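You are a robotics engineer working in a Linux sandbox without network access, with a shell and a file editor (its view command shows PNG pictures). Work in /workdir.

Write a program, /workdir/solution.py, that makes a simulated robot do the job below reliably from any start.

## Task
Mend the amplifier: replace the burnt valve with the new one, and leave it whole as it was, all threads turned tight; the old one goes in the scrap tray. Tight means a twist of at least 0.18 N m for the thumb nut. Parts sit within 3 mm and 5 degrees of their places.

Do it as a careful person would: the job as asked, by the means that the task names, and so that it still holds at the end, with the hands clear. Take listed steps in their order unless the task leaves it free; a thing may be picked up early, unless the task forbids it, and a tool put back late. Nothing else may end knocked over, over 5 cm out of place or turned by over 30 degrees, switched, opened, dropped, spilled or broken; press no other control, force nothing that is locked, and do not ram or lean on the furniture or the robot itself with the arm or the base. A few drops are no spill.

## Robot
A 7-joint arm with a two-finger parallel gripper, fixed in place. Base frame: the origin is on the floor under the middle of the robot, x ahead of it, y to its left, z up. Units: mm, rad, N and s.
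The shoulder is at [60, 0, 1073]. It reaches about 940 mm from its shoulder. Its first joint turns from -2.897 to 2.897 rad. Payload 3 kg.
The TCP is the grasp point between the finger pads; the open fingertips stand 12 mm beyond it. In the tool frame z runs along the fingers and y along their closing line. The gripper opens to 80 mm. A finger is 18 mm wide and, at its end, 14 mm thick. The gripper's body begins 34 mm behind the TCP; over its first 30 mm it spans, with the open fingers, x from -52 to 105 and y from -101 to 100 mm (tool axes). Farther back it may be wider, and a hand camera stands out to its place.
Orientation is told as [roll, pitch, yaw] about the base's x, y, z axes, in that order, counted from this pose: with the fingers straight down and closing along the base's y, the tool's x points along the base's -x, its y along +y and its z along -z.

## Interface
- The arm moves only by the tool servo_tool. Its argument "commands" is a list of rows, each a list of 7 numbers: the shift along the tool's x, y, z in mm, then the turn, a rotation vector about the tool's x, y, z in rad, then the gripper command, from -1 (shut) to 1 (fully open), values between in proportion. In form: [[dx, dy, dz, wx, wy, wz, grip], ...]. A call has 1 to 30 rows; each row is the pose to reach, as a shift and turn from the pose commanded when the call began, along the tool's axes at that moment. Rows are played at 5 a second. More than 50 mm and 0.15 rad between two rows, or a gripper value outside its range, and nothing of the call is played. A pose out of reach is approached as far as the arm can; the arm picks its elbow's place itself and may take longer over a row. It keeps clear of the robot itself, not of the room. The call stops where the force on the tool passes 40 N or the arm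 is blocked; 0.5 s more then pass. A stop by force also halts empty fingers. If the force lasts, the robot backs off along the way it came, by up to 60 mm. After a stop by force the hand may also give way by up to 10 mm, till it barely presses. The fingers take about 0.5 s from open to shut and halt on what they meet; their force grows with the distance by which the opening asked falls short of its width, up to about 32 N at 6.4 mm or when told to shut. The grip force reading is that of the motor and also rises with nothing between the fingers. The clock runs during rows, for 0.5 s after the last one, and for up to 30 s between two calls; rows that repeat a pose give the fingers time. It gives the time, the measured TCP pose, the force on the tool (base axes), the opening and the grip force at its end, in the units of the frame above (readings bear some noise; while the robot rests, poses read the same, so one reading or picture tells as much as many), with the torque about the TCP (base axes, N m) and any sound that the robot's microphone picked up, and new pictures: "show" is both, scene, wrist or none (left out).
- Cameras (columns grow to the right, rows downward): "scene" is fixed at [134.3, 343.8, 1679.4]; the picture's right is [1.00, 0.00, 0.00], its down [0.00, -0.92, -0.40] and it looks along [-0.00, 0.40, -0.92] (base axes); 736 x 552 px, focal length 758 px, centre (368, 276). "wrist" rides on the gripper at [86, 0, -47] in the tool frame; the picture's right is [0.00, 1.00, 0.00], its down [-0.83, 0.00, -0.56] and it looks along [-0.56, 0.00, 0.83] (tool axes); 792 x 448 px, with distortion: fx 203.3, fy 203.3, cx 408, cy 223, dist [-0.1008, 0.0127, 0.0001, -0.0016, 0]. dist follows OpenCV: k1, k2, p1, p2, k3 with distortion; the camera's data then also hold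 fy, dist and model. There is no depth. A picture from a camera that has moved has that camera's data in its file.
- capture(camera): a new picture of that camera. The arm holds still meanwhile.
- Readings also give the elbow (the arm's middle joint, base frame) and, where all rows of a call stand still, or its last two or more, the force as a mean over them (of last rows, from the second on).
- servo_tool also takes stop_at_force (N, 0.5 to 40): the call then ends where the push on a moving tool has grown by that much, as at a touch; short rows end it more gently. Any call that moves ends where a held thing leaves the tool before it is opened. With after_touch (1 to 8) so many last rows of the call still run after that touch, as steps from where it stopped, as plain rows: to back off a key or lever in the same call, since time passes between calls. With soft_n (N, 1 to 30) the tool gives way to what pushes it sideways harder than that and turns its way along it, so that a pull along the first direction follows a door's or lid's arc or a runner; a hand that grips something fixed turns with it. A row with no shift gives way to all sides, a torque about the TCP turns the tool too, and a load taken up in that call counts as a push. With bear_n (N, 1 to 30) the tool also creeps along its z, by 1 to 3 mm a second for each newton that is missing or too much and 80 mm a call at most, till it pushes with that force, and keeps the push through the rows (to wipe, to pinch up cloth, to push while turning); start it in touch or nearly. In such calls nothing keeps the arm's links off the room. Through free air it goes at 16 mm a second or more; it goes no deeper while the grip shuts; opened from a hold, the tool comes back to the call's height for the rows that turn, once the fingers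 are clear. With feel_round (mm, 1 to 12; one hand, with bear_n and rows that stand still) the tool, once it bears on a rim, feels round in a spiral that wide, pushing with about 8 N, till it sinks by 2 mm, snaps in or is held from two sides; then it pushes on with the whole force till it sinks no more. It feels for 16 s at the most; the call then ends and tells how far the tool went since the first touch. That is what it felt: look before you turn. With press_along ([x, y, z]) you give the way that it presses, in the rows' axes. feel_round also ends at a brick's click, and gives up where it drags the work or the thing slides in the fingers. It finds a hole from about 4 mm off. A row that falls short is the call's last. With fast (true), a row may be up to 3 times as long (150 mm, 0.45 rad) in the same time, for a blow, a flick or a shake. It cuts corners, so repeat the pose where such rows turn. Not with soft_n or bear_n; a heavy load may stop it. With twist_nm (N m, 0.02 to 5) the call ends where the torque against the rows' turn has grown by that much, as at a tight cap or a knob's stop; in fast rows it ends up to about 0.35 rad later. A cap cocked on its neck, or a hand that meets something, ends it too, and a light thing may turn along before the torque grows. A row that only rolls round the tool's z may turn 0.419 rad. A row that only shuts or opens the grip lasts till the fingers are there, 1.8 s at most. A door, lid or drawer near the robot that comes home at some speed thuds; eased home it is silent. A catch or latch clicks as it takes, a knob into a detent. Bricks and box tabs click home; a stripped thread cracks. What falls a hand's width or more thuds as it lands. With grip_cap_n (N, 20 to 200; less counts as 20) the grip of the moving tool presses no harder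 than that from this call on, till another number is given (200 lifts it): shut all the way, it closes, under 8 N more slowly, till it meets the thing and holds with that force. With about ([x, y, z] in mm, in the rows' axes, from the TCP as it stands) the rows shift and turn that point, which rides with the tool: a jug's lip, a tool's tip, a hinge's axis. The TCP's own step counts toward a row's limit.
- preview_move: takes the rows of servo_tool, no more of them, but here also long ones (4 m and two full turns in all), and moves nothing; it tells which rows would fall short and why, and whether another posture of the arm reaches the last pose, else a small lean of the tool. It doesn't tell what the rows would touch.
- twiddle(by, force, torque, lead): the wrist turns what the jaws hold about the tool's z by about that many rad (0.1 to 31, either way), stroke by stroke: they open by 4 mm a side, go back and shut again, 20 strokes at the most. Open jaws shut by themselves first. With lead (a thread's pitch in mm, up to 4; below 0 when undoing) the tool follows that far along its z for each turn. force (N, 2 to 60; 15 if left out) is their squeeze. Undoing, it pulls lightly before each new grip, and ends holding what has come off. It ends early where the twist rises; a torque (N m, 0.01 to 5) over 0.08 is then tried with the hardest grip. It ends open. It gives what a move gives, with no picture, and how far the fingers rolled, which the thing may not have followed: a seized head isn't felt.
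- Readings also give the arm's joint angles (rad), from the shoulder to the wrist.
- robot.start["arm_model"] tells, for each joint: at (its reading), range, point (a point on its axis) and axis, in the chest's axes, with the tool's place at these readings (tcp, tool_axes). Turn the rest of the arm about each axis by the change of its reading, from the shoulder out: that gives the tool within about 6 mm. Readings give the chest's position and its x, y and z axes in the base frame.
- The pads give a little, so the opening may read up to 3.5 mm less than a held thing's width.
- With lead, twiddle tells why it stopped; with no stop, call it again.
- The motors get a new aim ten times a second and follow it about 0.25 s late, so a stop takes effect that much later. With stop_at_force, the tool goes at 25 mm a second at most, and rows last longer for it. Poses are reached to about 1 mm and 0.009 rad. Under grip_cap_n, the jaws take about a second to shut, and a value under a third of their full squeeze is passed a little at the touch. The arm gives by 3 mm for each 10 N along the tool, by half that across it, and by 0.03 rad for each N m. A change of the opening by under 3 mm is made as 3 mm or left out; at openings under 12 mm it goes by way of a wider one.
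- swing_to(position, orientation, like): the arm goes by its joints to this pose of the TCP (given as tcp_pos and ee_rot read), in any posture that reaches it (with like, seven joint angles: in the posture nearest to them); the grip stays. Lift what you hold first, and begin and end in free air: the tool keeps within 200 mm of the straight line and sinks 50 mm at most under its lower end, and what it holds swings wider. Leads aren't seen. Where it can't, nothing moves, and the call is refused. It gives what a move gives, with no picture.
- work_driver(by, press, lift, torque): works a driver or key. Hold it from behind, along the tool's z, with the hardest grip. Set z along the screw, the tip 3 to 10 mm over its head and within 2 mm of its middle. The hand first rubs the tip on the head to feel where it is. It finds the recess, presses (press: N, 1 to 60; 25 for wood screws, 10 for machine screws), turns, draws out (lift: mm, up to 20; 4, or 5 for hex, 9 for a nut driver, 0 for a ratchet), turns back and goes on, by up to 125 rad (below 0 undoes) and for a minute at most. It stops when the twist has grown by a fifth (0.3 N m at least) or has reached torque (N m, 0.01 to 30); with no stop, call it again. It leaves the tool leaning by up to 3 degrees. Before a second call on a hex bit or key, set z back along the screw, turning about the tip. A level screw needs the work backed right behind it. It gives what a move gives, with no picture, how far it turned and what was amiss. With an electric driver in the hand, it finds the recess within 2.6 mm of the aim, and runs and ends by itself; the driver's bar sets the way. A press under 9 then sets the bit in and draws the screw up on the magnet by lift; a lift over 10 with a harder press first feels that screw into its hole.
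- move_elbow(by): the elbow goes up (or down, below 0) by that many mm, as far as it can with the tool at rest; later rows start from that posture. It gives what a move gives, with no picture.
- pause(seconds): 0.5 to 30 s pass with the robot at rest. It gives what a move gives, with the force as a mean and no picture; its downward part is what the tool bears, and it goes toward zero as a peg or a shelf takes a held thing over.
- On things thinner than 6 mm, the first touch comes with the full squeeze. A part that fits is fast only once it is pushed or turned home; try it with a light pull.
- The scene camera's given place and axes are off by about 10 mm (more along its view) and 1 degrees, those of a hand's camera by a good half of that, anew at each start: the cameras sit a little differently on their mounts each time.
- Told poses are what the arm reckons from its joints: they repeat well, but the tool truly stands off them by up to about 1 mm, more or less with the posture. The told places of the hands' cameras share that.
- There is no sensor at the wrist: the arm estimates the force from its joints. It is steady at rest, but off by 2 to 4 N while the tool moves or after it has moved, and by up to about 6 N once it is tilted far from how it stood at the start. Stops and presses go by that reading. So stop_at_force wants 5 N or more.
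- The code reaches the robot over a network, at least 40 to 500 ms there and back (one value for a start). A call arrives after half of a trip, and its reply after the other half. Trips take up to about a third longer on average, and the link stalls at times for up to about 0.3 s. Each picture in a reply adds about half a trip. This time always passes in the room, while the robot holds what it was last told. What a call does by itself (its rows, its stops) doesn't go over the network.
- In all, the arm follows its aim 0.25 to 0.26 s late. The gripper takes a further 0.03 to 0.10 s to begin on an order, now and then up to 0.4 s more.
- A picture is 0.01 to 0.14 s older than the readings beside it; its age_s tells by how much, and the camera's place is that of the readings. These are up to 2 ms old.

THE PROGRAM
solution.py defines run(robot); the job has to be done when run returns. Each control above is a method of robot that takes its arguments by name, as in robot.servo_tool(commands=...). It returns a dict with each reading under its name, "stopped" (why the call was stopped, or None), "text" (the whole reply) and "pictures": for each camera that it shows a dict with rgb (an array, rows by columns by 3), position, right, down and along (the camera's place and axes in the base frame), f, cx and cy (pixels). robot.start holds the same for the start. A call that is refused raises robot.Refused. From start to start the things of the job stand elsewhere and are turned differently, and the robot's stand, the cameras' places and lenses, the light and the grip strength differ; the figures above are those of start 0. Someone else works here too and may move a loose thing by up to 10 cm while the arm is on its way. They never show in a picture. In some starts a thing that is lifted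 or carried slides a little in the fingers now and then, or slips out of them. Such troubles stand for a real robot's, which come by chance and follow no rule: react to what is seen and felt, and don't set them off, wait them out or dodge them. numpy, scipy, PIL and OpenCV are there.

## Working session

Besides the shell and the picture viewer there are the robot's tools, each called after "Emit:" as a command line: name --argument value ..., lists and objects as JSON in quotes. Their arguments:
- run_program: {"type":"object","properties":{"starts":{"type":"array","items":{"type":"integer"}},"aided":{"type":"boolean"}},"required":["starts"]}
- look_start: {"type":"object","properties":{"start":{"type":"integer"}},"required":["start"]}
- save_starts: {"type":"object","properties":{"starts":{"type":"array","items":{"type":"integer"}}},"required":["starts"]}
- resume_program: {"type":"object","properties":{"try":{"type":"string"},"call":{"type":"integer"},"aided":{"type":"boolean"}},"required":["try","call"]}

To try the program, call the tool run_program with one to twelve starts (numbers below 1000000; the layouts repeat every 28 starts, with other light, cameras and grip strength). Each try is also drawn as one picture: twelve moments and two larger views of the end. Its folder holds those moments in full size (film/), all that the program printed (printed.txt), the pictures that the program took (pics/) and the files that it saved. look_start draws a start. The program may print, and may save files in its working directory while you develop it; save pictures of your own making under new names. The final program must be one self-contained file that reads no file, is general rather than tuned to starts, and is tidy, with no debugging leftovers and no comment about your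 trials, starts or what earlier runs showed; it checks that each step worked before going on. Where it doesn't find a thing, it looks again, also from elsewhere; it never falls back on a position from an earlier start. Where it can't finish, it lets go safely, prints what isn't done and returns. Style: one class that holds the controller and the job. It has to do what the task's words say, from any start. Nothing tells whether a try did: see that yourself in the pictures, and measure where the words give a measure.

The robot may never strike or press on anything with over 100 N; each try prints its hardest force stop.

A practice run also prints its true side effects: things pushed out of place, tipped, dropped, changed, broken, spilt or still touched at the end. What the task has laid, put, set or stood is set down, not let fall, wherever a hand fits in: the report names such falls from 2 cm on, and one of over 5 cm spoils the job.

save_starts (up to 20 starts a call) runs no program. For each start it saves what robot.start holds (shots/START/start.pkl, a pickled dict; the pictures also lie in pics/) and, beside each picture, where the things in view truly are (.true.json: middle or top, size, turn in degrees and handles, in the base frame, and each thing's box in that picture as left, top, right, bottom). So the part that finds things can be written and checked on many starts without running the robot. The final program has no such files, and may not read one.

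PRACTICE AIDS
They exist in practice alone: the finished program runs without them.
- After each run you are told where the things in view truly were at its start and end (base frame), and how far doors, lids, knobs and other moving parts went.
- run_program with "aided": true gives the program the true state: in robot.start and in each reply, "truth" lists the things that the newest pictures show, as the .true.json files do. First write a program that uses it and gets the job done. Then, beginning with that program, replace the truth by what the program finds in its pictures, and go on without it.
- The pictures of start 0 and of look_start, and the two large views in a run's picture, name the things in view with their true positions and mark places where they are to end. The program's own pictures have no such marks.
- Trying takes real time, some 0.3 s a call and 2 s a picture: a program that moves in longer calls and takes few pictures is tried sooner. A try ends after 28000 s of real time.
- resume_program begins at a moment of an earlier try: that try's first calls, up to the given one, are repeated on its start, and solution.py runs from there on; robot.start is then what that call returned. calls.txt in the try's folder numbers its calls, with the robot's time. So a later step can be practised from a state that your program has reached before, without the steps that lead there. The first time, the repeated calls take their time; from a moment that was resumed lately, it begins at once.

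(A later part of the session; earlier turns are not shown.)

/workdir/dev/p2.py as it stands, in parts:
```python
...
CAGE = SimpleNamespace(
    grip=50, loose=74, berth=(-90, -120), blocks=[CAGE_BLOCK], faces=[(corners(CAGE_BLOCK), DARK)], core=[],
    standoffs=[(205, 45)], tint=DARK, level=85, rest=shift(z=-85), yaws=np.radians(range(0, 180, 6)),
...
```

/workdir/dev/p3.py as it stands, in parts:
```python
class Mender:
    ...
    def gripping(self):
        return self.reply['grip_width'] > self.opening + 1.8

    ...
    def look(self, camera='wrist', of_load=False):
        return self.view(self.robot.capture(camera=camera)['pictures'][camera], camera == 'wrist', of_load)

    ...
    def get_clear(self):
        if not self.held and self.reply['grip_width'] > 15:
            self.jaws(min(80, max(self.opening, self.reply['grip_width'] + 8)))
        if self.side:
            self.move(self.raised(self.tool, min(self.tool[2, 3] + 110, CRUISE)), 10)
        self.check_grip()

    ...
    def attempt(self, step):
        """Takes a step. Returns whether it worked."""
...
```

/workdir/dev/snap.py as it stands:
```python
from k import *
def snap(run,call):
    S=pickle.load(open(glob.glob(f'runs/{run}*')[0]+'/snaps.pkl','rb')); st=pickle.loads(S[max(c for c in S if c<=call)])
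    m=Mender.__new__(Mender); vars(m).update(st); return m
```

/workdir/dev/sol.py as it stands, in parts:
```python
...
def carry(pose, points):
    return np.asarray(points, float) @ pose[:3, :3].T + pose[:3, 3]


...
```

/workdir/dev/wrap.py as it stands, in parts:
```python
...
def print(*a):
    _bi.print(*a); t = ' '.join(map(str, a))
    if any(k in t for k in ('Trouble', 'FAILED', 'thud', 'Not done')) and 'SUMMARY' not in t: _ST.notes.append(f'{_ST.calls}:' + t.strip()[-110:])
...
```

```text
truly, at the end (base frame, mm): valve cage middle [90.0, 656.0, 844.0], turned 0.0 degrees; rectifier middle [54.0, 656.0, 828.0], turned 0.0 degrees; new valve middle [126.0, 656.0, 833.0], turned -2.0 degrees; thumb nut middle [90.0, 656.0, 898.0], turned 157.0 degrees; burnt valve middle [356.0, 718.0, 759.0], turned 79.0 degrees; scrap top [345.0, 703.0, 744.0], turned 0.0 degrees; amplifier chassis middle [90.0, 690.0, 821.0], turned 0.0 degrees; valve holder middle [310.0, 558.0, 749.0], turned 0.0 degrees; leaflet middle [198.0, 952.0, 873.0], turned -16.0 degrees; scrap tray middle [345.0, 703.0, 755.0], turned 0.0 degrees
] 
   198 spot holder [219.3,-97.5,-0.6] 
   198 spot new valve [339.5,-125.4,16.8] 
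   198 spot nut [-56.7,-132.8,16.1] 
   202 confirm new valve share 0.46 
   205 feel False at [302.5,-176.3,15.5] goal [302.6,-176.7,15.9] F [-0.8, -0.3, -0.6]
   212 measure_load new valve share 0.93 moved [-1.1,0.0,-1.7] [0.0,0.9,0.0] w 27.0 
212 t662 > fit_valve []
   217 measure_load new valve share 0.91 moved [1.1,0.0,1.6] [0.0,-0.5,0.0] w 27.0 
   224 feel True at [37.6,-0.5,116.9] goal [36.7,-1.1,110.5] F [-0.7, 3.3, -2.0]
   ! 234 servo_tool None ['heard: snap'] [126.2, 655.8, 851.0] 26.9
   234 push_valve True [36.8,-0.3,110.7] F [-0.1, 2.9, 9.9]
   235 let_go tool [36.7,-0.4,110.7]
236 t694 > take_cage []
236 t694 > locate ['cage']
   242 spot cage [-105.8,-115.2,-0.2] 
   246 confirm cage share 0.97 
   251 feel False at [-106.1,-115.1,76.5] goal [-106.0,-115.2,77.0] F [-0.3, -0.6, -0.7]
   253 measure_load cage share 0.94 moved [0.2,0.0,-0.5] [0.0,-0.1,0.0] w 53.9 
255 t720 > fit_cage []
   256 measure_load cage share 0.94 moved [0.1,0.0,0.2] [0.0,0.0,0.0] w 53.9 
   259 measure_load cage share 0.92 moved [-0.3,0.0,-0.3] [0.0,-0.1,0.0] w 53.9 
   264 feel False at [-0.3,-1.2,154.1] goal [-0.1,-0.8,154.6] F [-0.1, -0.4, -2.4]
   272 feel True at [-0.2,-0.6,134.7] goal [-0.1,-0.8,130.6] F [-1.0, -1.2, 0.0]
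   272 settle_cage True [-0.2,-0.6,134.7] goal [-0.1,-0.8,134.6]
   273 let_go tool [-0.2,-0.5,134.7]
274 t749 > take_nut []
274 t749 > locate ['nut']
   280 spot nut [-45.7,-135.1,-0.3] 
   283 confirm nut share 0.98 
   287 feel False at [-45.9,-134.9,16.2] goal [-45.8,-135.0,16.4] F [0.0, -0.7, -0.4]
290 t775 > fit_nut []
   295 measure_load nut share 0.69 moved [-1.0,0.0,-0.7] [0.0,0.4,0.0] w 25.0 
   301 feel True at [0.4,-0.3,171.1] goal [0.2,-0.9,166.1] F [-0.6, -0.9, 1.5]
   302 twiddle [0.3,-0.2,169.7] ('', 12.497) w 38.9
   308 twiddle [0.3,-0.2,166.2] ('', 12.497) w 39.8
   311 twiddle [0.2,-0.0,165.9] ('', 12.497) w 38.7
   ! 317 twiddle the twist at the wrist rose to the torque asked for [] [89.4, 656.1, 908.6] 39.8
   317 twiddle [0.0,-0.0,168.3] ('the twist at the wrist rose to the torque asked for', 0.733) w 39.8
317 t963 > tighten_nut []
   340 stroke mean -0.038 max 0.000
   363 stroke mean 0.241 max 0.345
END calls 365 time 1004.9 cpu 243 side -42 [1.2,0.73,0.02,1.92,1.83,1.26,0.48]

SUMMARY ['73:Trouble: the cage slipped out of the fingers.', '187:Trouble: the new valve slipped out of the fingers.'] fitted ['cage', 'new valve', 'nut'] True

start 115: the program ran to its end; ended at 910 s after 306 calls; force stops 0; side effects: none; picture: runs/078_start115/film.png
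truly, at the start (base frame, mm): valve cage middle [245.0, 612.0, 844.0], turned -45.0 degrees; rectifier middle [219.0, 638.0, 828.0], turned -45.0 degrees; new valve middle [344.0, 302.0, 755.0], turned 165.0 degrees; thumb nut middle [245.0, 612.0, 898.0], turned -45.0 degrees; burnt valve middle [270.0, 587.0, 833.0], turned -45.0 degrees; scrap top [458.0, 465.0, 744.0], turned -45.0 degrees
truly, at the end (base frame, mm): valve cage middle [244.0, 612.0, 844.0], turned -45.0 degrees; rectifier middle [219.0, 638.0, 828.0], turned -45.0 degrees; new valve middle [270.0, 587.0, 833.0], turned -107.0 degrees; thumb nut middle [245.0, 612.0, 898.0], turned 76.0 degrees; burnt valve middle [465.0, 456.0, 759.0], turned -156.0 degrees; scrap top [458.0, 465.0, 744.0], turned -45.0 degrees; amplifier chassis middle [269.0, 637.0, 821.0], turned -45.0 degrees; valve holder middle [331.0, 387.0, 749.0], turned -45.0 degrees; scrap tray middle [458.0, 465.0, 755.0], turned -45.0 degrees; leaflet middle [598.0, 743.0, 873.0], turned -49.0 degrees
 [-85.9,-135.2,76.0] goal [-85.8,-134.9,76.5] F [0.0, 1.0, 0.8]
   174 measure_load cage share 0.92 moved [0.8,0.0,-0.7] [0.0,-0.4,0.0] w 53.9 
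176 t528 > fit_cage []
   177 measure_load cage share 0.93 moved [-0.1,0.0,-0.1] [0.0,-0.0,0.0] w 53.9 
   ! 178 servo_tool stopped in row 6: the held thing left the tool; the commanded pose is now the measured one ['heard: thud'] [88.4, 576.8, 997.0] 50.0
Trouble: the cage slipped out of the fingers.
178 t532 > recover []
180 t535 > survey []
   184 spot cage [-85.1,-135.5,-0.6] 
   184 spot tray [256.1,47.8,0.1] 
   184 spot holder [219.7,-98.1,-0.1] 
   184 spot nut [97.1,-140.4,3.5] 
184 t540 > take_cage []
184 t540 > locate ['cage']
   188 spot cage [-84.7,-135.9,-0.6] 
   192 confirm cage share 0.95 
   197 feel False at [-85.0,-135.8,76.6] goal [-84.8,-135.8,76.5] F [0.2, -0.3, -0.6]
   199 measure_load cage share 0.93 moved [0.9,0.0,-0.7] [0.0,-0.4,0.0] w 53.9 
201 t584 > fit_cage []
   202 measure_load cage share 0.94 moved [-0.4,0.0,0.2] [0.0,0.0,0.0] w 53.9 
   205 measure_load cage share 0.88 moved [0.1,0.0,0.7] [0.0,-0.1,0.0] w 53.9 
   210 feel False at [-0.6,0.3,155.5] goal [-0.3,-0.3,155.4] F [0.8, -0.5, -1.1]
   215 feel False at [-0.3,-0.5,134.4] goal [-0.3,-0.3,131.4] F [0.6, 0.3, 4.1]
   215 settle_cage True [-0.3,-0.5,134.4] goal [-0.3,-0.3,135.4]
   216 let_go tool [-0.2,-0.7,134.5]
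217 t610 > take_nut []
217 t610 > locate ['nut']
   222 spot nut [95.6,-134.7,-0.2] 
   225 confirm nut share 0.99 
   230 feel False at [95.8,-135.0,16.3] goal [95.5,-134.8,16.5] F [0.2, 1.1, 0.7]
233 t641 > fit_nut []
   237 measure_load nut share 0.54 moved [2.5,0.0,-1.3] [0.0,-2.3,0.0] w 25.0 
   242 feel True at [-0.3,-0.2,170.6] goal [-1.0,1.0,164.9] F [2.1, -3.1, 0.4]
   243 twiddle [0.0,-0.5,169.4] ('', 12.497) w 38.8
   246 twiddle [0.1,-0.1,166.0] ('', 12.497) w 38.9
   252 twiddle [0.2,-0.2,165.7] ('', 12.497) w 38.8
   ! 255 twiddle the twist at the wrist rose to the torque asked for [] [244.4, 612.8, 909.0] 38.8
   255 twiddle [-0.4,0.1,168.2] ('the twist at the wrist rose to the torque asked for', 2.199) w 38.8
255 t860 > tighten_nut []
   279 stroke mean 0.024 max 0.092
   304 stroke mean 0.252 max 0.440
END calls 306 time 909.5 cpu 145 side -35 [0.96,0.57,0.09,2.21,2.36,1.13,0.22]

SUMMARY ["178:held thing left the tool; the commanded pose is now the measured one ['heard: thud'] [88.4, 576.8, 997.0] 50.0", '178:Trouble: the cage slipped out of the fingers.'] fitted ['cage', 'new valve', 'nut'] True

start 116: the program ran to its end; ended at 831 s after 293 calls; force stops 0; side effects: none; picture: runs/078_start116/film.png
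truly, at the start (base frame, mm): valve cage middle [556.0, 210.0, 844.0], turned -90.0 degrees; rectifier middle [556.0, 246.0, 828.0], turned -90.0 degrees; new valve middle [402.0, -89.0, 755.0], turned 173.0 degrees; thumb nut middle [556.0, 210.0, 898.0], turned -90.0 degrees; burnt valve middle [556.0, 174.0, 833.0], turned -90.0 degrees; scrap top [603.0, -45.0, 744.0], turned -90.0 degrees; amplifier chassis middle [590.0, 210.0, 821.0], turned -90.0 degrees; valve holder middle [458.0, -10.0, 749.0], turned -90.0 degrees
truly, at the end (base frame, mm): valve cage middle [556.0, 211.0, 844.0], turned -90.0 degrees; rectifier middle [556.0, 246.0, 828.0], turned -90.0 degrees; new valve middle [556.0, 174.0, 833.0], turned -143.0 degrees; thumb nut middle [556.0, 210.0, 898.0], turned 42.0 degrees; burnt valve middle [615.0, -55.0, 759.0], turned -42.0 degrees; scrap top [603.0, -45.0, 744.0], turned -90.0 degrees; amplifier chassis middle [590.0, 210.0, 821.0], turned -90.0 degrees; valve holder middle [458.0, -10.0, 749.0], turned -90.0 degrees; leaflet middle [822.0, 18.0, 873.0], turned -89.0 degrees; scrap tray middle [603.0, -45.0, 755.0], turned -90.0 degrees
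te ['new valve']
   131 spot new valve [304.6,-108.6,16.8] 
   131 spot cage [-88.1,-135.6,-0.3] 
   131 spot tray [254.8,46.7,0.3] 
   131 spot holder [219.3,-98.2,-0.5] 
   131 spot new valve [306.1,-108.9,16.8] 
   131 spot nut [88.3,-133.7,16.0] 
   135 confirm new valve share 0.48 
   140 feel False at [292.1,-170.4,16.3] goal [292.0,-170.3,16.1] F [-0.1, 0.7, 0.0]
   143 measure_load new valve share 0.90 moved [-1.1,0.0,-0.9] [0.0,0.4,0.0] w 26.7 
143 t458 > fit_valve []
   149 measure_load new valve share 0.98 moved [1.6,0.0,0.8] [0.0,-0.3,0.0] w 26.7 
   155 feel True at [37.8,-0.7,116.2] goal [37.7,-1.1,110.1] F [1.2, -2.0, 0.1]
   ! 162 servo_tool None ['heard: snap'] [555.6, 172.4, 851.4] 26.7
   162 push_valve True [37.7,-0.4,111.3] F [0.3, -1.8, 8.4]
   163 let_go tool [37.7,-0.4,111.2]
164 t488 > take_cage []
164 t488 > locate ['cage']
   171 spot cage [-84.8,-135.2,-0.5] 
   175 confirm cage share 0.95 
   180 feel False at [-84.8,-135.9,77.3] goal [-84.8,-135.3,76.8] F [1.0, 0.6, -1.1]
   183 measure_load cage share 0.91 moved [0.8,0.0,-0.4] [0.0,-0.2,0.0] w 53.9 
185 t516 > fit_cage []
   186 measure_load cage share 0.93 moved [-0.4,0.0,-0.0] [0.0,-0.1,0.0] w 53.9 
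   191 measure_load cage share 0.87 moved [0.2,0.0,-0.3] [0.0,0.1,0.0] w 53.9 
   196 feel False at [0.3,0.7,154.5] goal [-0.5,0.2,154.8] F [0.0, 0.3, -2.9]
   203 feel True at [-0.3,0.8,138.2] goal [-0.5,0.2,130.8] F [-0.4, 0.3, -0.2]
   205 settle_cage True [-0.6,0.4,135.0] goal [-0.5,0.2,134.8]
   206 let_go tool [-0.6,0.2,134.0]
207 t551 > take_nut []
207 t551 > locate ['nut']
   212 spot nut [94.7,-135.0,-0.1] 
   215 confirm nut share 0.98 
   218 feel False at [94.5,-134.7,17.4] goal [94.4,-135.0,16.8] F [0.5, 0.2, -0.1]
221 t580 > fit_nut []
   225 measure_load nut share 0.64 moved [-0.2,0.0,-0.4] [0.0,0.1,0.0] w 25.4 
   231 feel True at [-0.1,0.3,172.1] goal [-0.2,0.2,167.0] F [0.6, -0.4, -1.3]
   232 twiddle [-0.1,0.4,170.6] ('', 12.497) w 39.4
   235 twiddle [-0.0,0.2,166.4] ('', 12.497) w 40.0
   238 twiddle [-0.3,0.2,166.2] ('', 12.497) w 38.8
   ! 241 twiddle the twist at the wrist rose to the torque asked for [] [556.1, 210.3, 908.2] 39.1
   241 twiddle [-0.2,0.2,168.1] ('the twist at the wrist rose to the torque asked for', 2.147) w 39.1
241 t787 > tighten_nut []
   267 stroke mean 0.006 max 0.058
   291 stroke mean 0.237 max 0.385
END calls 293 time 831.2 cpu 126 side -42 [0.03,0.43,0.07,2.52,2.37,1.27,0.11]

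SUMMARY [] fitted ['cage', 'new valve', 'nut'] True

start 117: the program ran to its end; ended at 871 s after 313 calls; force stops 0; side effects: none; picture: runs/078_start117/film.png
truly, at the start (base frame, mm): valve cage middle [456.0, 510.0, 844.0], turned -90.0 degrees; rectifier middle [456.0, 546.0, 828.0], turned -90.0 degrees; new valve middle [339.0, 413.0, 755.0], turned 161.0 degrees; thumb nut middle [456.0, 510.0, 898.0], turned -90.0 degrees; burnt valve middle [456.0, 474.0, 833.0], turned -90.0 degrees; scrap top [503.0, 255.0, 744.0], turned -90.0 degrees
truly, at the end (base frame, mm): valve cage middle [456.0, 511.0, 844.0], turned -90.0 degrees; rectifier middle [456.0, 546.0, 828.0], turned -90.0 degrees; new valve middle [456.0, 474.0, 833.0], turned 177.0 degrees; thumb nut middle [456.0, 510.0, 898.0], turned 57.0 degrees; burnt valve middle [498.0, 245.0, 759.0], turned 180.0 degrees; scrap top [503.0, 255.0, 744.0], turned -90.0 degrees; amplifier chassis middle [490.0, 510.0, 821.0], turned -90.0 degrees; valve holder middle [358.0, 290.0, 749.0], turned -90.0 degrees; scrap tray middle [503.0, 255.0, 755.0], turned -90.0 degrees; leaflet middle [787.0, 319.0, 873.0], turned -84.0 degrees
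 ['new valve']
   139 spot new valve [286.1,-134.3,16.8] 
   139 spot cage None
   139 spot tray [254.7,47.1,0.1] 
   139 spot holder [219.2,-98.4,-0.2] 
   139 spot new valve [286.0,-134.3,16.8] 
   139 spot nut [-45.0,-135.4,-0.0] 
   143 confirm new valve share 0.66 
   148 feel False at [330.8,-89.0,16.4] goal [330.8,-89.7,15.9] F [-1.1, -0.7, -0.9]
   152 measure_load new valve share 0.83 moved [0.7,0.0,-1.3] [0.0,-0.2,0.0] w 27.0 
152 t518 > fit_valve []
   157 measure_load new valve share 0.98 moved [0.9,0.0,-0.1] [0.0,-0.4,0.0] w 27.0 
   164 feel True at [36.0,-1.7,114.3] goal [36.5,-1.5,108.5] F [1.1, 1.3, 0.4]
   ! 173 servo_tool None ['heard: snap'] [454.2, 474.2, 849.0] 27.0
   173 push_valve True [36.2,-1.2,108.7] F [-0.8, -0.1, 13.8]
   174 let_go tool [36.3,-1.3,108.7]
175 t548 > take_cage []
175 t548 > locate ['cage']
   181 spot cage [-125.8,-114.9,-0.4] 
   185 confirm cage share 0.98 
   190 feel False at [-125.8,-114.7,76.3] goal [-126.0,-114.8,76.6] F [-0.1, -1.4, 0.4]
   192 measure_load cage share 0.89 moved [0.4,0.0,-0.5] [0.0,-0.3,0.0] w 54.0 
194 t574 > fit_cage []
   195 measure_load cage share 0.82 moved [0.2,0.0,-0.1] [0.0,-0.1,0.0] w 54.0 
   198 measure_load cage share 0.96 moved [-0.2,0.0,-0.0] [0.0,0.1,0.0] w 54.0 
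   202 feel False at [-0.4,0.5,154.3] goal [-0.5,-0.3,154.3] F [0.1, -1.3, 0.8]
   209 feel True at [-0.6,0.1,134.2] goal [-0.5,-0.3,130.3] F [-0.5, -2.0, 0.2]
   209 settle_cage True [-0.6,0.1,134.2] goal [-0.5,-0.3,134.3]
   210 let_go tool [-0.8,0.1,134.2]
211 t599 > take_nut []
211 t599 > locate ['nut']
   219 spot nut [-44.5,-135.4,-0.2] 
   224 confirm nut share 0.99 
   229 feel False at [-45.0,-134.5,17.2] goal [-44.7,-135.3,16.5] F [0.7, -0.4, 0.6]
236 t635 > fit_nut []
   240 measure_load nut share 0.56 moved [0.7,0.0,-1.3] [0.0,-1.9,0.0] w 25.2 
   246 feel True at [0.4,-0.1,172.3] goal [0.3,-0.1,166.9] F [-0.5, -1.6, -0.3]
   247 twiddle [0.3,0.0,170.8] ('', 12.497) w 39.2
   253 twiddle [0.6,0.1,167.1] ('', 12.497) w 39.6
   257 twiddle [-0.3,-0.1,167.1] ('', 12.497) w 39.6
   ! 262 twiddle the twist at the wrist rose to the torque asked for [] [455.6, 510.0, 908.7] 40.0
   262 twiddle [0.4,0.2,168.4] ('the twist at the wrist rose to the torque asked for', 0.733) w 40.0
262 t829 > tighten_nut []
   288 stroke mean -0.210 max -0.138
   311 stroke mean 0.346 max 0.420
END calls 313 time 870.5 cpu 159 side -92 [1.16,0.65,-0.02,2.07,-1.87,1.28,-0.41]

SUMMARY [] fitted ['cage', 'new valve', 'nut'] True

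start 118: the program ran to its end; ended at 840 s after 285 calls; force stops 0; side effects: none; picture: runs/078_start118/film.png
truly, at the start (base frame, mm): valve cage middle [386.0, 400.0, 844.0], turned -45.0 degrees; rectifier middle [361.0, 426.0, 828.0], turned -45.0 degrees; new valve middle [528.0, 107.0, 755.0], turned 158.0 degrees; thumb nut middle [386.0, 400.0, 898.0], turned -45.0 degrees; burnt valve middle [412.0, 375.0, 833.0], turned -45.0 degrees; scrap top [600.0, 253.0, 744.0], turned -45.0 degrees
truly, at the end (base frame, mm): valve cage middle [386.0, 400.0, 844.0], turned -45.0 degrees; rectifier middle [360.0, 426.0, 828.0], turned -45.0 degrees; new valve middle [411.0, 375.0, 833.0], turned -77.0 degrees; thumb nut middle [386.0, 400.0, 898.0], turned -108.0 degrees; burnt valve middle [594.0, 262.0, 759.0], turned -133.0 degrees; scrap top [601.0, 254.0, 744.0], turned -45.0 degrees; amplifier chassis middle [410.0, 425.0, 821.0], turned -45.0 degrees; leaflet middle [669.0, 528.0, 873.0], turned -33.0 degrees; valve holder middle [472.0, 175.0, 749.0], turned -45.0 degrees; scrap tray middle [601.0, 254.0, 755.0], turned -45.0 degrees
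locate ['new valve']
   128 spot new valve [296.9,-62.3,16.8] 
   128 spot cage None
   128 spot tray [254.3,48.4,0.5] 
   128 spot holder [218.6,-97.9,-0.3] 
   128 spot new valve [297.0,-62.3,16.8] 
   128 spot nut [93.7,-135.5,-0.0] 
   132 confirm new valve share 0.65 
   137 feel False at [310.2,-122.9,17.2] goal [309.8,-122.8,16.8] F [-2.4, -1.0, 0.2]
   140 measure_load new valve share 0.95 moved [-0.2,0.0,-0.5] [0.0,-0.0,0.0] w 27.0 
140 t450 > fit_valve []
   145 measure_load new valve share 0.58 moved [2.8,0.0,2.5] [0.0,-0.3,0.0] w 27.0 
   150 feel True at [37.6,-1.4,114.2] goal [37.4,-1.9,109.7] F [-6.1, -0.1, -2.2]
   ! 157 servo_tool None ['heard: snap'] [410.3, 373.3, 849.5] 27.0
   157 push_valve True [37.3,-1.5,109.0] F [-7.5, -3.0, 6.6]
   158 let_go tool [37.2,-1.4,109.0]
159 t478 > take_cage []
159 t478 > locate ['cage']
   165 spot cage [-84.2,-134.8,-0.2] 
   169 confirm cage share 0.92 
   174 feel False at [-85.0,-134.8,76.4] goal [-84.9,-135.0,77.4] F [-1.7, -0.4, 2.1]
   177 measure_load cage share 0.95 moved [-0.1,0.0,-0.0] [0.0,-0.1,0.0] w 54.0 
179 t505 > fit_cage []
   180 measure_load cage share 0.95 moved [-0.0,0.0,-0.4] [0.0,0.0,0.0] w 54.0 
   183 measure_load cage share 0.93 moved [-0.3,0.0,0.3] [0.0,0.1,0.0] w 54.0 
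   188 feel False at [-0.1,-0.5,156.3] goal [-0.1,-0.2,155.9] F [-0.6, -0.6, -0.3]
   194 feel True at [-0.2,0.3,135.7] goal [-0.1,-0.2,131.9] F [-2.1, -1.2, 2.7]
   194 settle_cage True [-0.2,0.3,135.7] goal [-0.1,-0.2,135.9]
   195 let_go tool [-0.1,0.2,135.7]
196 t529 > take_nut []
196 t529 > locate ['nut']
   201 spot nut [95.1,-135.3,0.0] 
   204 confirm nut share 0.97 
   209 feel False at [94.8,-135.3,17.5] goal [94.9,-135.5,17.1] F [-1.6, -0.9, 1.0]
212 t560 > fit_nut []
   216 measure_load nut share 0.86 moved [0.4,0.0,-1.3] [0.0,0.7,0.0] w 25.2 
   222 feel True at [-0.0,0.4,172.0] goal [-0.3,0.6,166.0] F [-1.4, -0.2, 1.2]
   223 twiddle [0.2,-0.4,170.7] ('', 12.497) w 39.2
   227 twiddle [0.4,-0.7,166.5] ('', 12.497) w 38.8
   230 twiddle [-0.0,0.3,165.5] ('', 12.497) w 38.8
   ! 236 twiddle the twist at the wrist rose to the torque asked for [] [384.6, 400.9, 908.7] 38.8
   236 twiddle [-0.4,-0.1,168.2] ('the twist at the wrist rose to the torque asked for', 4.782) w 38.8
236 t799 > tighten_nut []
   259 stroke mean -0.032 max 0.010
   283 stroke mean 0.300 max 0.452
END calls 285 time 839.6 cpu 123 side -42 [0.48,0.47,0.01,2.43,1.96,1.33,0.22]

SUMMARY [] fitted ['cage', 'new valve', 'nut'] True

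start 119: the program ran to its end; ended at 788 s after 274 calls; force stops 0; side effects: none; picture: runs/078_start119/film.png
truly, at the start (base frame, mm): valve cage middle [139.0, 648.0, 844.0], turned -45.0 degrees; rectifier middle [113.0, 673.0, 828.0], turned -45.0 degrees; new valve middle [167.0, 365.0, 755.0], turned 179.0 degrees; thumb nut middle [139.0, 648.0, 898.0], turned -45.0 degrees; burnt valve middle [164.0, 622.0, 833.0], turned -45.0 degrees; scrap top [352.0, 501.0, 744.0], turned -45.0 degrees; valve holder middle [225.0, 423.0, 749.0], turned -45.0 degrees; amplifier chassis middle [163.0, 672.0, 821.0], turned -45.0 degrees
truly, at the end (base frame, mm): valve cage middle [139.0, 648.0, 844.0], turned -45.0 degrees; rectifier middle [113.0, 673.0, 828.0], turned -45.0 degrees; new valve middle [164.0, 622.0, 833.0], turned -149.0 degrees; thumb nut middle [139.0, 648.0, 898.0], turned 70.0 degrees; burnt valve middle [356.0, 490.0, 759.0], turned -135.0 degrees; scrap top [352.0, 501.0, 744.0], turned -45.0 degrees; amplifier chassis middle [163.0, 672.0, 821.0], turned -45.0 degrees; valve holder middle [225.0, 423.0, 749.0], turned -45.0 degrees; scrap tray middle [352.0, 501.0, 755.0], turned -45.0 degrees; leaflet middle [452.0, 754.0, 873.0], turned -55.0 degrees
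e ['new valve']
   120 spot new valve [256.8,-206.3,16.7] 
   120 spot cage None
   120 spot tray [255.5,48.1,-0.0] 
   120 spot holder [220.1,-97.6,-0.2] 
   120 spot new valve [256.8,-206.3,16.7] 
   120 spot nut [95.5,-135.2,-0.1] 
   125 confirm new valve share 0.76 
   129 feel False at [205.6,-169.8,15.8] goal [205.6,-169.3,15.7] F [-0.5, -0.3, -0.4]
   132 measure_load new valve share 0.88 moved [0.4,0.0,-1.2] [0.0,-0.3,0.0] w 26.9 
132 t445 > fit_valve []
   138 measure_load new valve share 0.94 moved [1.5,0.0,1.4] [0.0,-0.0,0.0] w 26.9 
   143 feel True at [35.1,-1.4,115.3] goal [35.2,-1.6,108.9] F [-1.1, -3.0, 3.5]
   ! 153 servo_tool None ['heard: snap'] [163.0, 621.7, 849.2] 26.9
   153 push_valve True [35.4,-1.0,108.8] F [0.7, -9.3, 15.2]
   154 let_go tool [35.4,-1.1,108.9]
155 t479 > take_cage []
155 t479 > locate ['cage']
   162 spot cage [-124.9,-114.1,-0.3] 
   166 confirm cage share 0.98 
   169 feel False at [-125.7,-113.5,77.3] goal [-125.1,-113.9,76.8] F [1.5, -1.1, -2.3]
   172 measure_load cage share 0.80 moved [0.3,0.0,0.1] [0.0,-0.2,0.0] w 54.0 
174 t507 > fit_cage []
   175 measure_load cage share 0.86 moved [-0.0,0.0,-0.5] [0.0,-0.0,0.0] w 54.0 
   178 measure_load cage share 1.00 moved [0.4,0.0,0.4] [0.0,0.1,0.0] w 54.0 
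   183 feel False at [-1.0,0.4,154.9] goal [-1.4,0.2,155.7] F [-0.8, 0.7, -0.6]
   189 feel True at [-1.1,0.4,135.5] goal [-1.4,0.2,131.7] F [-1.1, -0.2, 2.6]
   189 settle_cage True [-1.1,0.4,135.5] goal [-1.4,0.2,135.7]
   190 let_go tool [-1.1,0.4,135.4]
191 t533 > take_nut []
191 t533 > locate ['nut']
   196 spot nut [95.5,-135.6,-0.1] 
   199 confirm nut share 1.00 
   201 feel False at [95.6,-136.0,17.0] goal [95.3,-135.6,16.8] F [-0.7, -1.3, -0.1]
204 t563 > fit_nut []
   208 measure_load nut share 0.85 moved [1.5,0.0,-0.6] [0.0,-0.5,0.0] w 25.4 
   214 feel True at [-0.2,-0.4,171.6] goal [-0.7,0.5,166.3] F [0.4, -2.8, 1.1]
   215 twiddle [-1.1,0.2,170.2] ('', 12.497) w 39.5
   218 twiddle [-0.5,-0.4,167.5] ('', 12.497) w 40.5
   221 twiddle [-0.1,-0.3,165.8] ('', 12.497) w 40.3
   ! 224 twiddle the twist at the wrist rose to the torque asked for [] [138.1, 647.7, 909.0] 38.9
   224 twiddle [-0.6,-0.3,168.6] ('the twist at the wrist rose to the torque asked for', 0.646) w 38.9
224 t745 > tighten_nut []
   247 stroke mean 0.006 max 0.082
   272 stroke mean 0.236 max 0.365
END calls 274 time 788.1 cpu 127 side -92 [1.66,0.61,-0.04,2.14,-2.18,1.17,-0.31]

SUMMARY [] fitted ['cage', 'new valve', 'nut'] True
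```

```bash
cd /workdir; grep -n -B14 -A4 "cage slipped" runs/078_start113/printed.txt | cut -c1-200 | head -30; sed -n 214,226p runs/078_start113/calls.txt; echo; grep -n -B6 -A3 "cage slipped" runs/078_start114/printed.txt | cut -c1-200 | head -14;  grep -n -B5 -A6 "no longer" runs/078_start109/printed.txt | cut -c1-200 | head -14; grep -h "cage slipped" runs/*/printed.txt | grep -v SUMMARY | wc -l
```

```text
80-   180 feel True at [35.4,1.8,120.8] goal [35.7,1.3,109.8] F [-1.6, 0.7, 4.4]
81-   187 feel True at [38.5,-1.0,116.0] goal [38.9,-1.0,109.8] F [-0.6, 1.9, 2.5]
82-   ! 197 servo_tool None ['heard: snap'] [200.1, 585.0, 850.3] 26.7
83-   197 push_valve True [37.8,-0.8,110.2] F [-2.2, 1.1, 16.0]
84-   198 let_go tool [37.7,-0.9,110.2]
85-199 t587 > take_cage []
86-199 t587 > locate ['cage']
87-   206 spot cage [-85.6,-135.4,-0.6] 
88-   210 confirm cage share 0.98 
89-   215 feel False at [-85.6,-135.5,75.9] goal [-85.5,-135.7,76.7] F [-1.1, 0.2, 0.0]
90-   218 measure_load cage share 0.93 moved [0.3,0.0,-0.8] [0.0,-0.3,0.0] w 53.9 
91-220 t614 > fit_cage []
92-   221 measure_load cage share 0.90 moved [0.0,0.0,-0.7] [0.0,-0.0,0.0] w 53.9 
93-   ! 222 servo_tool stopped in row 4: the held thing left the tool; the commanded pose is now the measured one [] [18.1, 576.7, 930.3] 49.8
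94:Trouble: the cage slipped out of the fingers.
95-222 t617 > recover []
96-   ! 223 servo_tool None ['heard: thud, thud'] [18.1, 576.9, 930.5] 57.8
97-224 t621 > survey []
98-   228 spot cage None
--
277-   528 spot nut [95.4,-141.6,3.6] 
278-528 t1505 > search []
279-528 t1505 > locate ['cage']
280-   532 spot cage None
281-   536 spot cage None
282-   538 spot cage None
283-   540 spot cage None
284-   543 spot cage None
285-   546 spot cage None
286-   548 spot cage None
214 606.8 s servo_tool
215 609.5 s servo_tool
216 610.3 s servo_tool
217 611.5 s servo_tool
218 611.6 s capture
219 613.4 s servo_tool
220 614.3 s servo_tool
221 614.4 s capture
222 617.3 s servo_tool
223 618.4 s servo_tool
224 621.0 s servo_tool
225 624.0 s swing_to
226 624.0 s capture

23-   58 let_go tool [-45.2,-134.5,17.5]
24-59 t277 > take_cage []
25-   64 confirm cage share 0.96 
26-   69 feel False at [0.1,-0.6,134.5] goal [0.1,-0.3,134.9] F [-0.3, -0.4, 0.1]
27-   71 measure_load cage share 0.91 moved [0.1,0.0,-0.6] [0.0,-0.2,0.0] w 53.9 
28-   ! 73 servo_tool stopped in row 4: the held thing left the tool; the commanded pose is now the measured one [] [89.4, 656.2, 1005.4] 49.9
29:Trouble: the cage slipped out of the fingers.
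30-73 t297 > recover []
31-75 t299 > survey []
32-   79 spot cage None
--
141-   317 twiddle [0.0,-0.0,168.3] ('the twist at the wrist rose to the torque asked for', 0.733) w 39.8
142-317 t963 > tighten_nut []
143-   340 stroke mean -0.038 max 0.000
81-   181 push_valve True [37.8,-1.4,109.2] F [-0.5, -0.3, 7.7]
82-   182 let_go tool [37.8,-1.4,109.2]
83-183 t631 > take_cage []
84-183 t631 > locate ['cage']
85-   190 spot cage [-86.0,-134.4,-0.5] 
86:Trouble: the cage is no longer where it was.
87-194 t650 > recover []
88-196 t654 > survey []
89-   200 spot cage [-52.8,-91.6,0.1] 
90-   200 spot tray [256.0,47.5,0.2] 
91-   200 spot holder [142.4,-137.0,-0.2] 
92-   200 spot nut [35.4,-135.1,-0.1] 
--
205-   321 spot cage [-53.2,-91.4,-0.3] 
9
```

View /workdir/runs/078_start113/film.png

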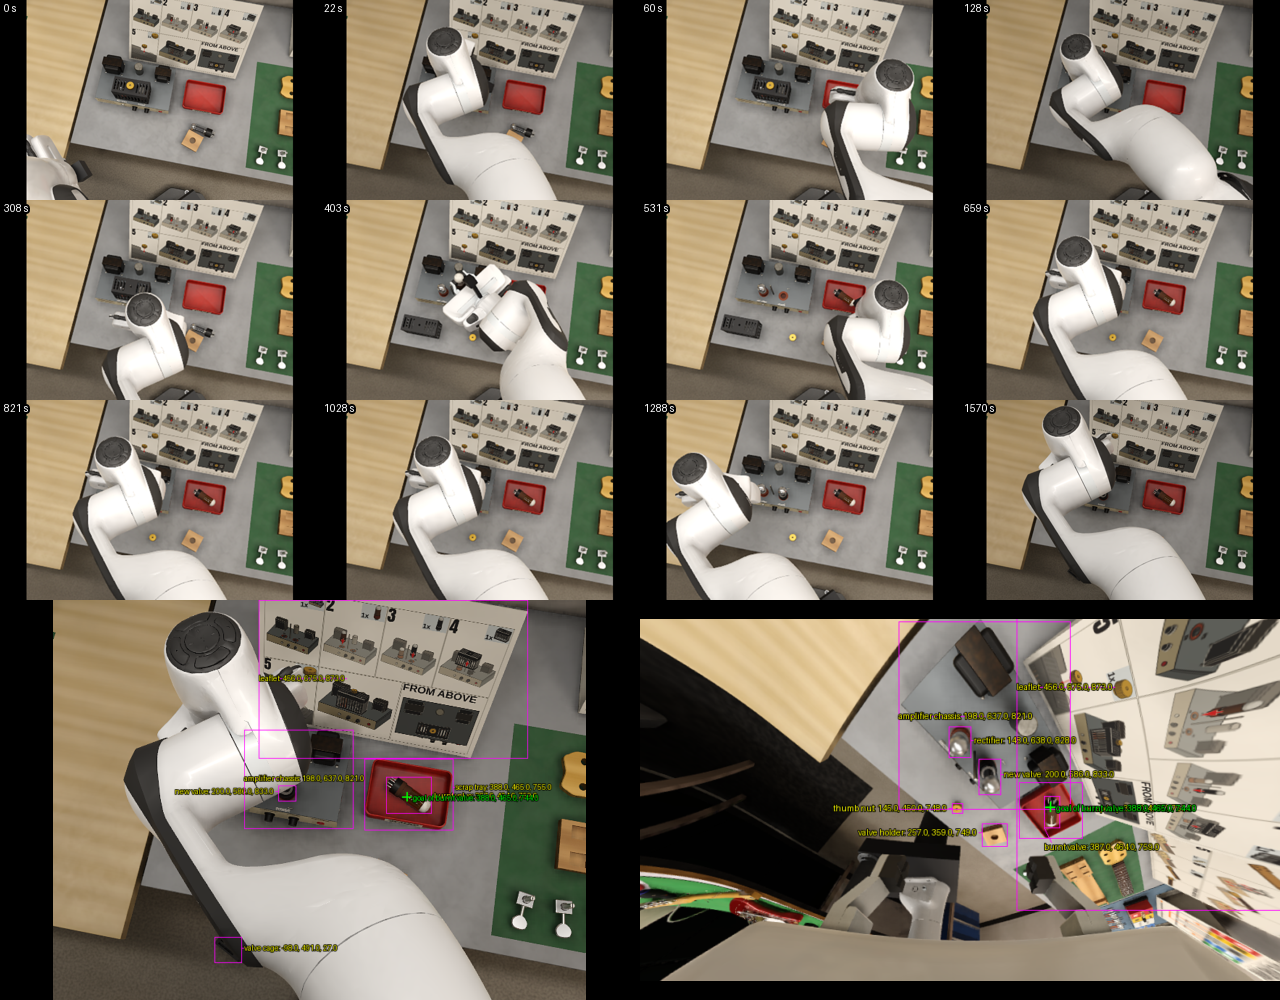

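```bash
cd /workdir; cat > /tmp/e.py <<'E'
import sys,re; sys.path.insert(0,'dev')
from snap import *
import os
for d in sorted(glob.glob('runs/*')):
    f=d+'/printed.txt'
    if not os.path.exists(f): continue
    L=open(f).read().split('\n')
    for i,l in enumerate(L):
        if l.startswith('Trouble: the cage slipped') or ('cage slipped' in l and 'SUMMARY' not in l):
            prev=[x for x in L[max(0,i-3):i] if '!' in x]; step=[x for x in L[:i] if ' > ' in x][-1]
            pos=re.findall(r'\[(-?[\d.]+), (-?[\d.]+), (-?[\d.]+)\]',prev[-1])[-1] if prev else None
            try: m=snap(d[5:],10**6); p=carry(inv(m.frame),np.array(pos,float)).round() if pos else None
            except Exception as e: p=pos
            nxt=[x.strip()[:90] for x in L[i:i+40] if 'spot cage' in x or 'MOVED valve cage' in x][:2]
            print(d[5:],step,p,nxt)
E
python /tmp/e.py; cat runs/078_start113/calls.txt | head -3; ls runs/078_start113 runs/078_start113/film | head -30 | tr '\n' ' '
```

```text
033_start59 196 t518 > fit_cage [] [ -86. -155.  232.] ['203 spot cage None', '207 spot cage None']
033_start62 176 t501 > fit_cage [] [ -86. -157.  191.] ['185 spot cage None', '189 spot cage None']
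042_start59 197 t519 > fit_cage [] [ -86. -155.  231.] ['205 spot cage [-83.9,-154.5,-0.5] err [0.1,0.9,0.5] tilt 0 vs 0.0', '211 spot cage [-83.6,-154.4,-0.7] err [0.4,1.0,0.3] tilt 0 vs 0.0']
043_start67 59 t298 > take_cage [] [ -1.  -1. 265.] ['79 spot cage None', '87 spot cage None']
065_start87 86 t311 > park [] [ -84. -135.  146.] ['93 spot cage None', '99 spot cage None']
065_start96 177 t528 > locate ['cage'] [375. -95. 107.] ['203 spot cage [373.2,-95.5,0.2] err [-0.5,-0.1,0.2] tilt 0 vs 0.0', '207 spot cage [372.8,-95.4,-0.3] err [-0.9,-0.0,-0.3] tilt 0 vs 0.0']
078_start113 220 t614 > fit_cage [] [ -85. -135.  190.] ['228 spot cage None', '234 spot cage None']
078_start114 59 t277 > take_cage [] [  0.   0. 265.] ['79 spot cage None', '112 spot cage [-106.6,-114.8,-0.8]']
078_start115 176 t528 > fit_cage [] [ -86. -136.  256.] ['184 spot cage [-85.1,-135.5,-0.6]', '188 spot cage [-84.7,-135.9,-0.6]']
1 0.1 s capture
2 3.8 s capture
3 9.4 s swing_to
runs/078_start113: calls.txt film film.png fits.png pics pics.pkl printed.txt snaps.pkl solution.py  runs/078_start113/film: 00_0s.png 01_22s.png 02_60s.png 03_128s.png 04_308s.png 05_403s.png 06_531s.png 07_659s.png 08_821s.png 09_1028s.png 10_1288s.png 11_1570s.png 
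```

```bash
cd /workdir; grep -n "MOVED valve cage" runs/065_start87/printed.txt | head -5; sed -i 's/grip=50, loose=74/grip=52.5, loose=74/' dev/p2.py; sed -i "s/return self.reply\['grip_width'\] > self.opening + 1.8/return self.reply['grip_width'] > self.opening + .8/" dev/p3.py
cat > /tmp/go.py <<'E'
def go(m):
    if m.attempt(m.take_cage):
        print('force', m.reply['grasp_force'], m.reply['grip_width'])
        m.attempt(m.fit_cage)
    print(m.reply['grip_width'])
    m.get_clear(); m.look('scene')
E
python dev/resume2.py /tmp/go.py 078_start113:199 078_start115:$(grep "> take_cage" runs/078_start115/printed.txt | sed -n 2p | cut -d' ' -f1)
```

```text
1630 dev/sol.py
078_start113:199 587.0
078_start115:158 500.0
```

Emit:
resume_program --try "078_start113" --call 199 --aided true

```text
start 113: the program ran to its end; ended at 618 s after 24 calls; force stops 0; side effects: none; picture: runs/079_start113/film.png
truly, at the start (base frame, mm): valve cage middle [174.0, 612.0, 844.0], turned -45.0 degrees; rectifier middle [148.0, 638.0, 828.0], turned -45.0 degrees; new valve middle [309.0, 369.0, 755.0], turned 44.0 degrees; thumb nut middle [174.0, 612.0, 898.0], turned -45.0 degrees; burnt valve middle [199.0, 587.0, 833.0], turned -45.0 degrees; scrap top [387.0, 465.0, 744.0], turned -45.0 degrees
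truly, at the end (base frame, mm): valve cage middle [41.0, 625.0, 767.0], turned -45.0 degrees; rectifier middle [148.0, 638.0, 828.0], turned -45.0 degrees; new valve middle [200.0, 586.0, 833.0], turned -69.0 degrees; thumb nut middle [145.0, 450.0, 748.0], turned -76.0 degrees; burnt valve middle [387.0, 464.0, 759.0], turned -157.0 degrees; scrap top [388.0, 465.0, 744.0], turned -45.0 degrees; amplifier chassis middle [198.0, 637.0, 821.0], turned -45.0 degrees; valve holder middle [257.0, 359.0, 749.0], turned -64.0 degrees
RESUME 199 587.2
199 t587 > take_cage []
199 t587 > locate ['cage']
   206 spot cage [-85.4,-135.3,-0.5] err [-0.2,0.0,-0.4] tilt 0 vs 0.0
   210 confirm cage share 0.98 err [-0.4,-0.5,0.2] tilt 0 vs 0.0
   214 feel False at [-85.7,-136.3,77.0] goal [-85.6,-135.8,77.1] F [-1.5, 0.3, -1.5]
   216 measure_load cage share 0.95 moved [0.4,0.0,-0.6] [0.0,-0.4,0.0] w 53.9 err [0.6,-0.2,0.8] tilt 0 vs 0.5
force 19.2 53.9
218 t612 > fit_cage []
   219 measure_load cage share 0.94 moved [0.4,0.0,0.1] [0.0,-0.1,0.0] w 53.9 err [0.6,0.5,1.0] tilt 0 vs 0.4
   ! 220 servo_tool stopped in row 4: the held thing left the tool; the commanded pose is now the measured one [] [17.2, 576.0, 945.9] 51.2
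Trouble: the cage slipped out of the fingers.
51.2
END calls 223 time 617.8
SUMMARY ['220:Trouble: the cage slipped out of the fingers.'] True
```

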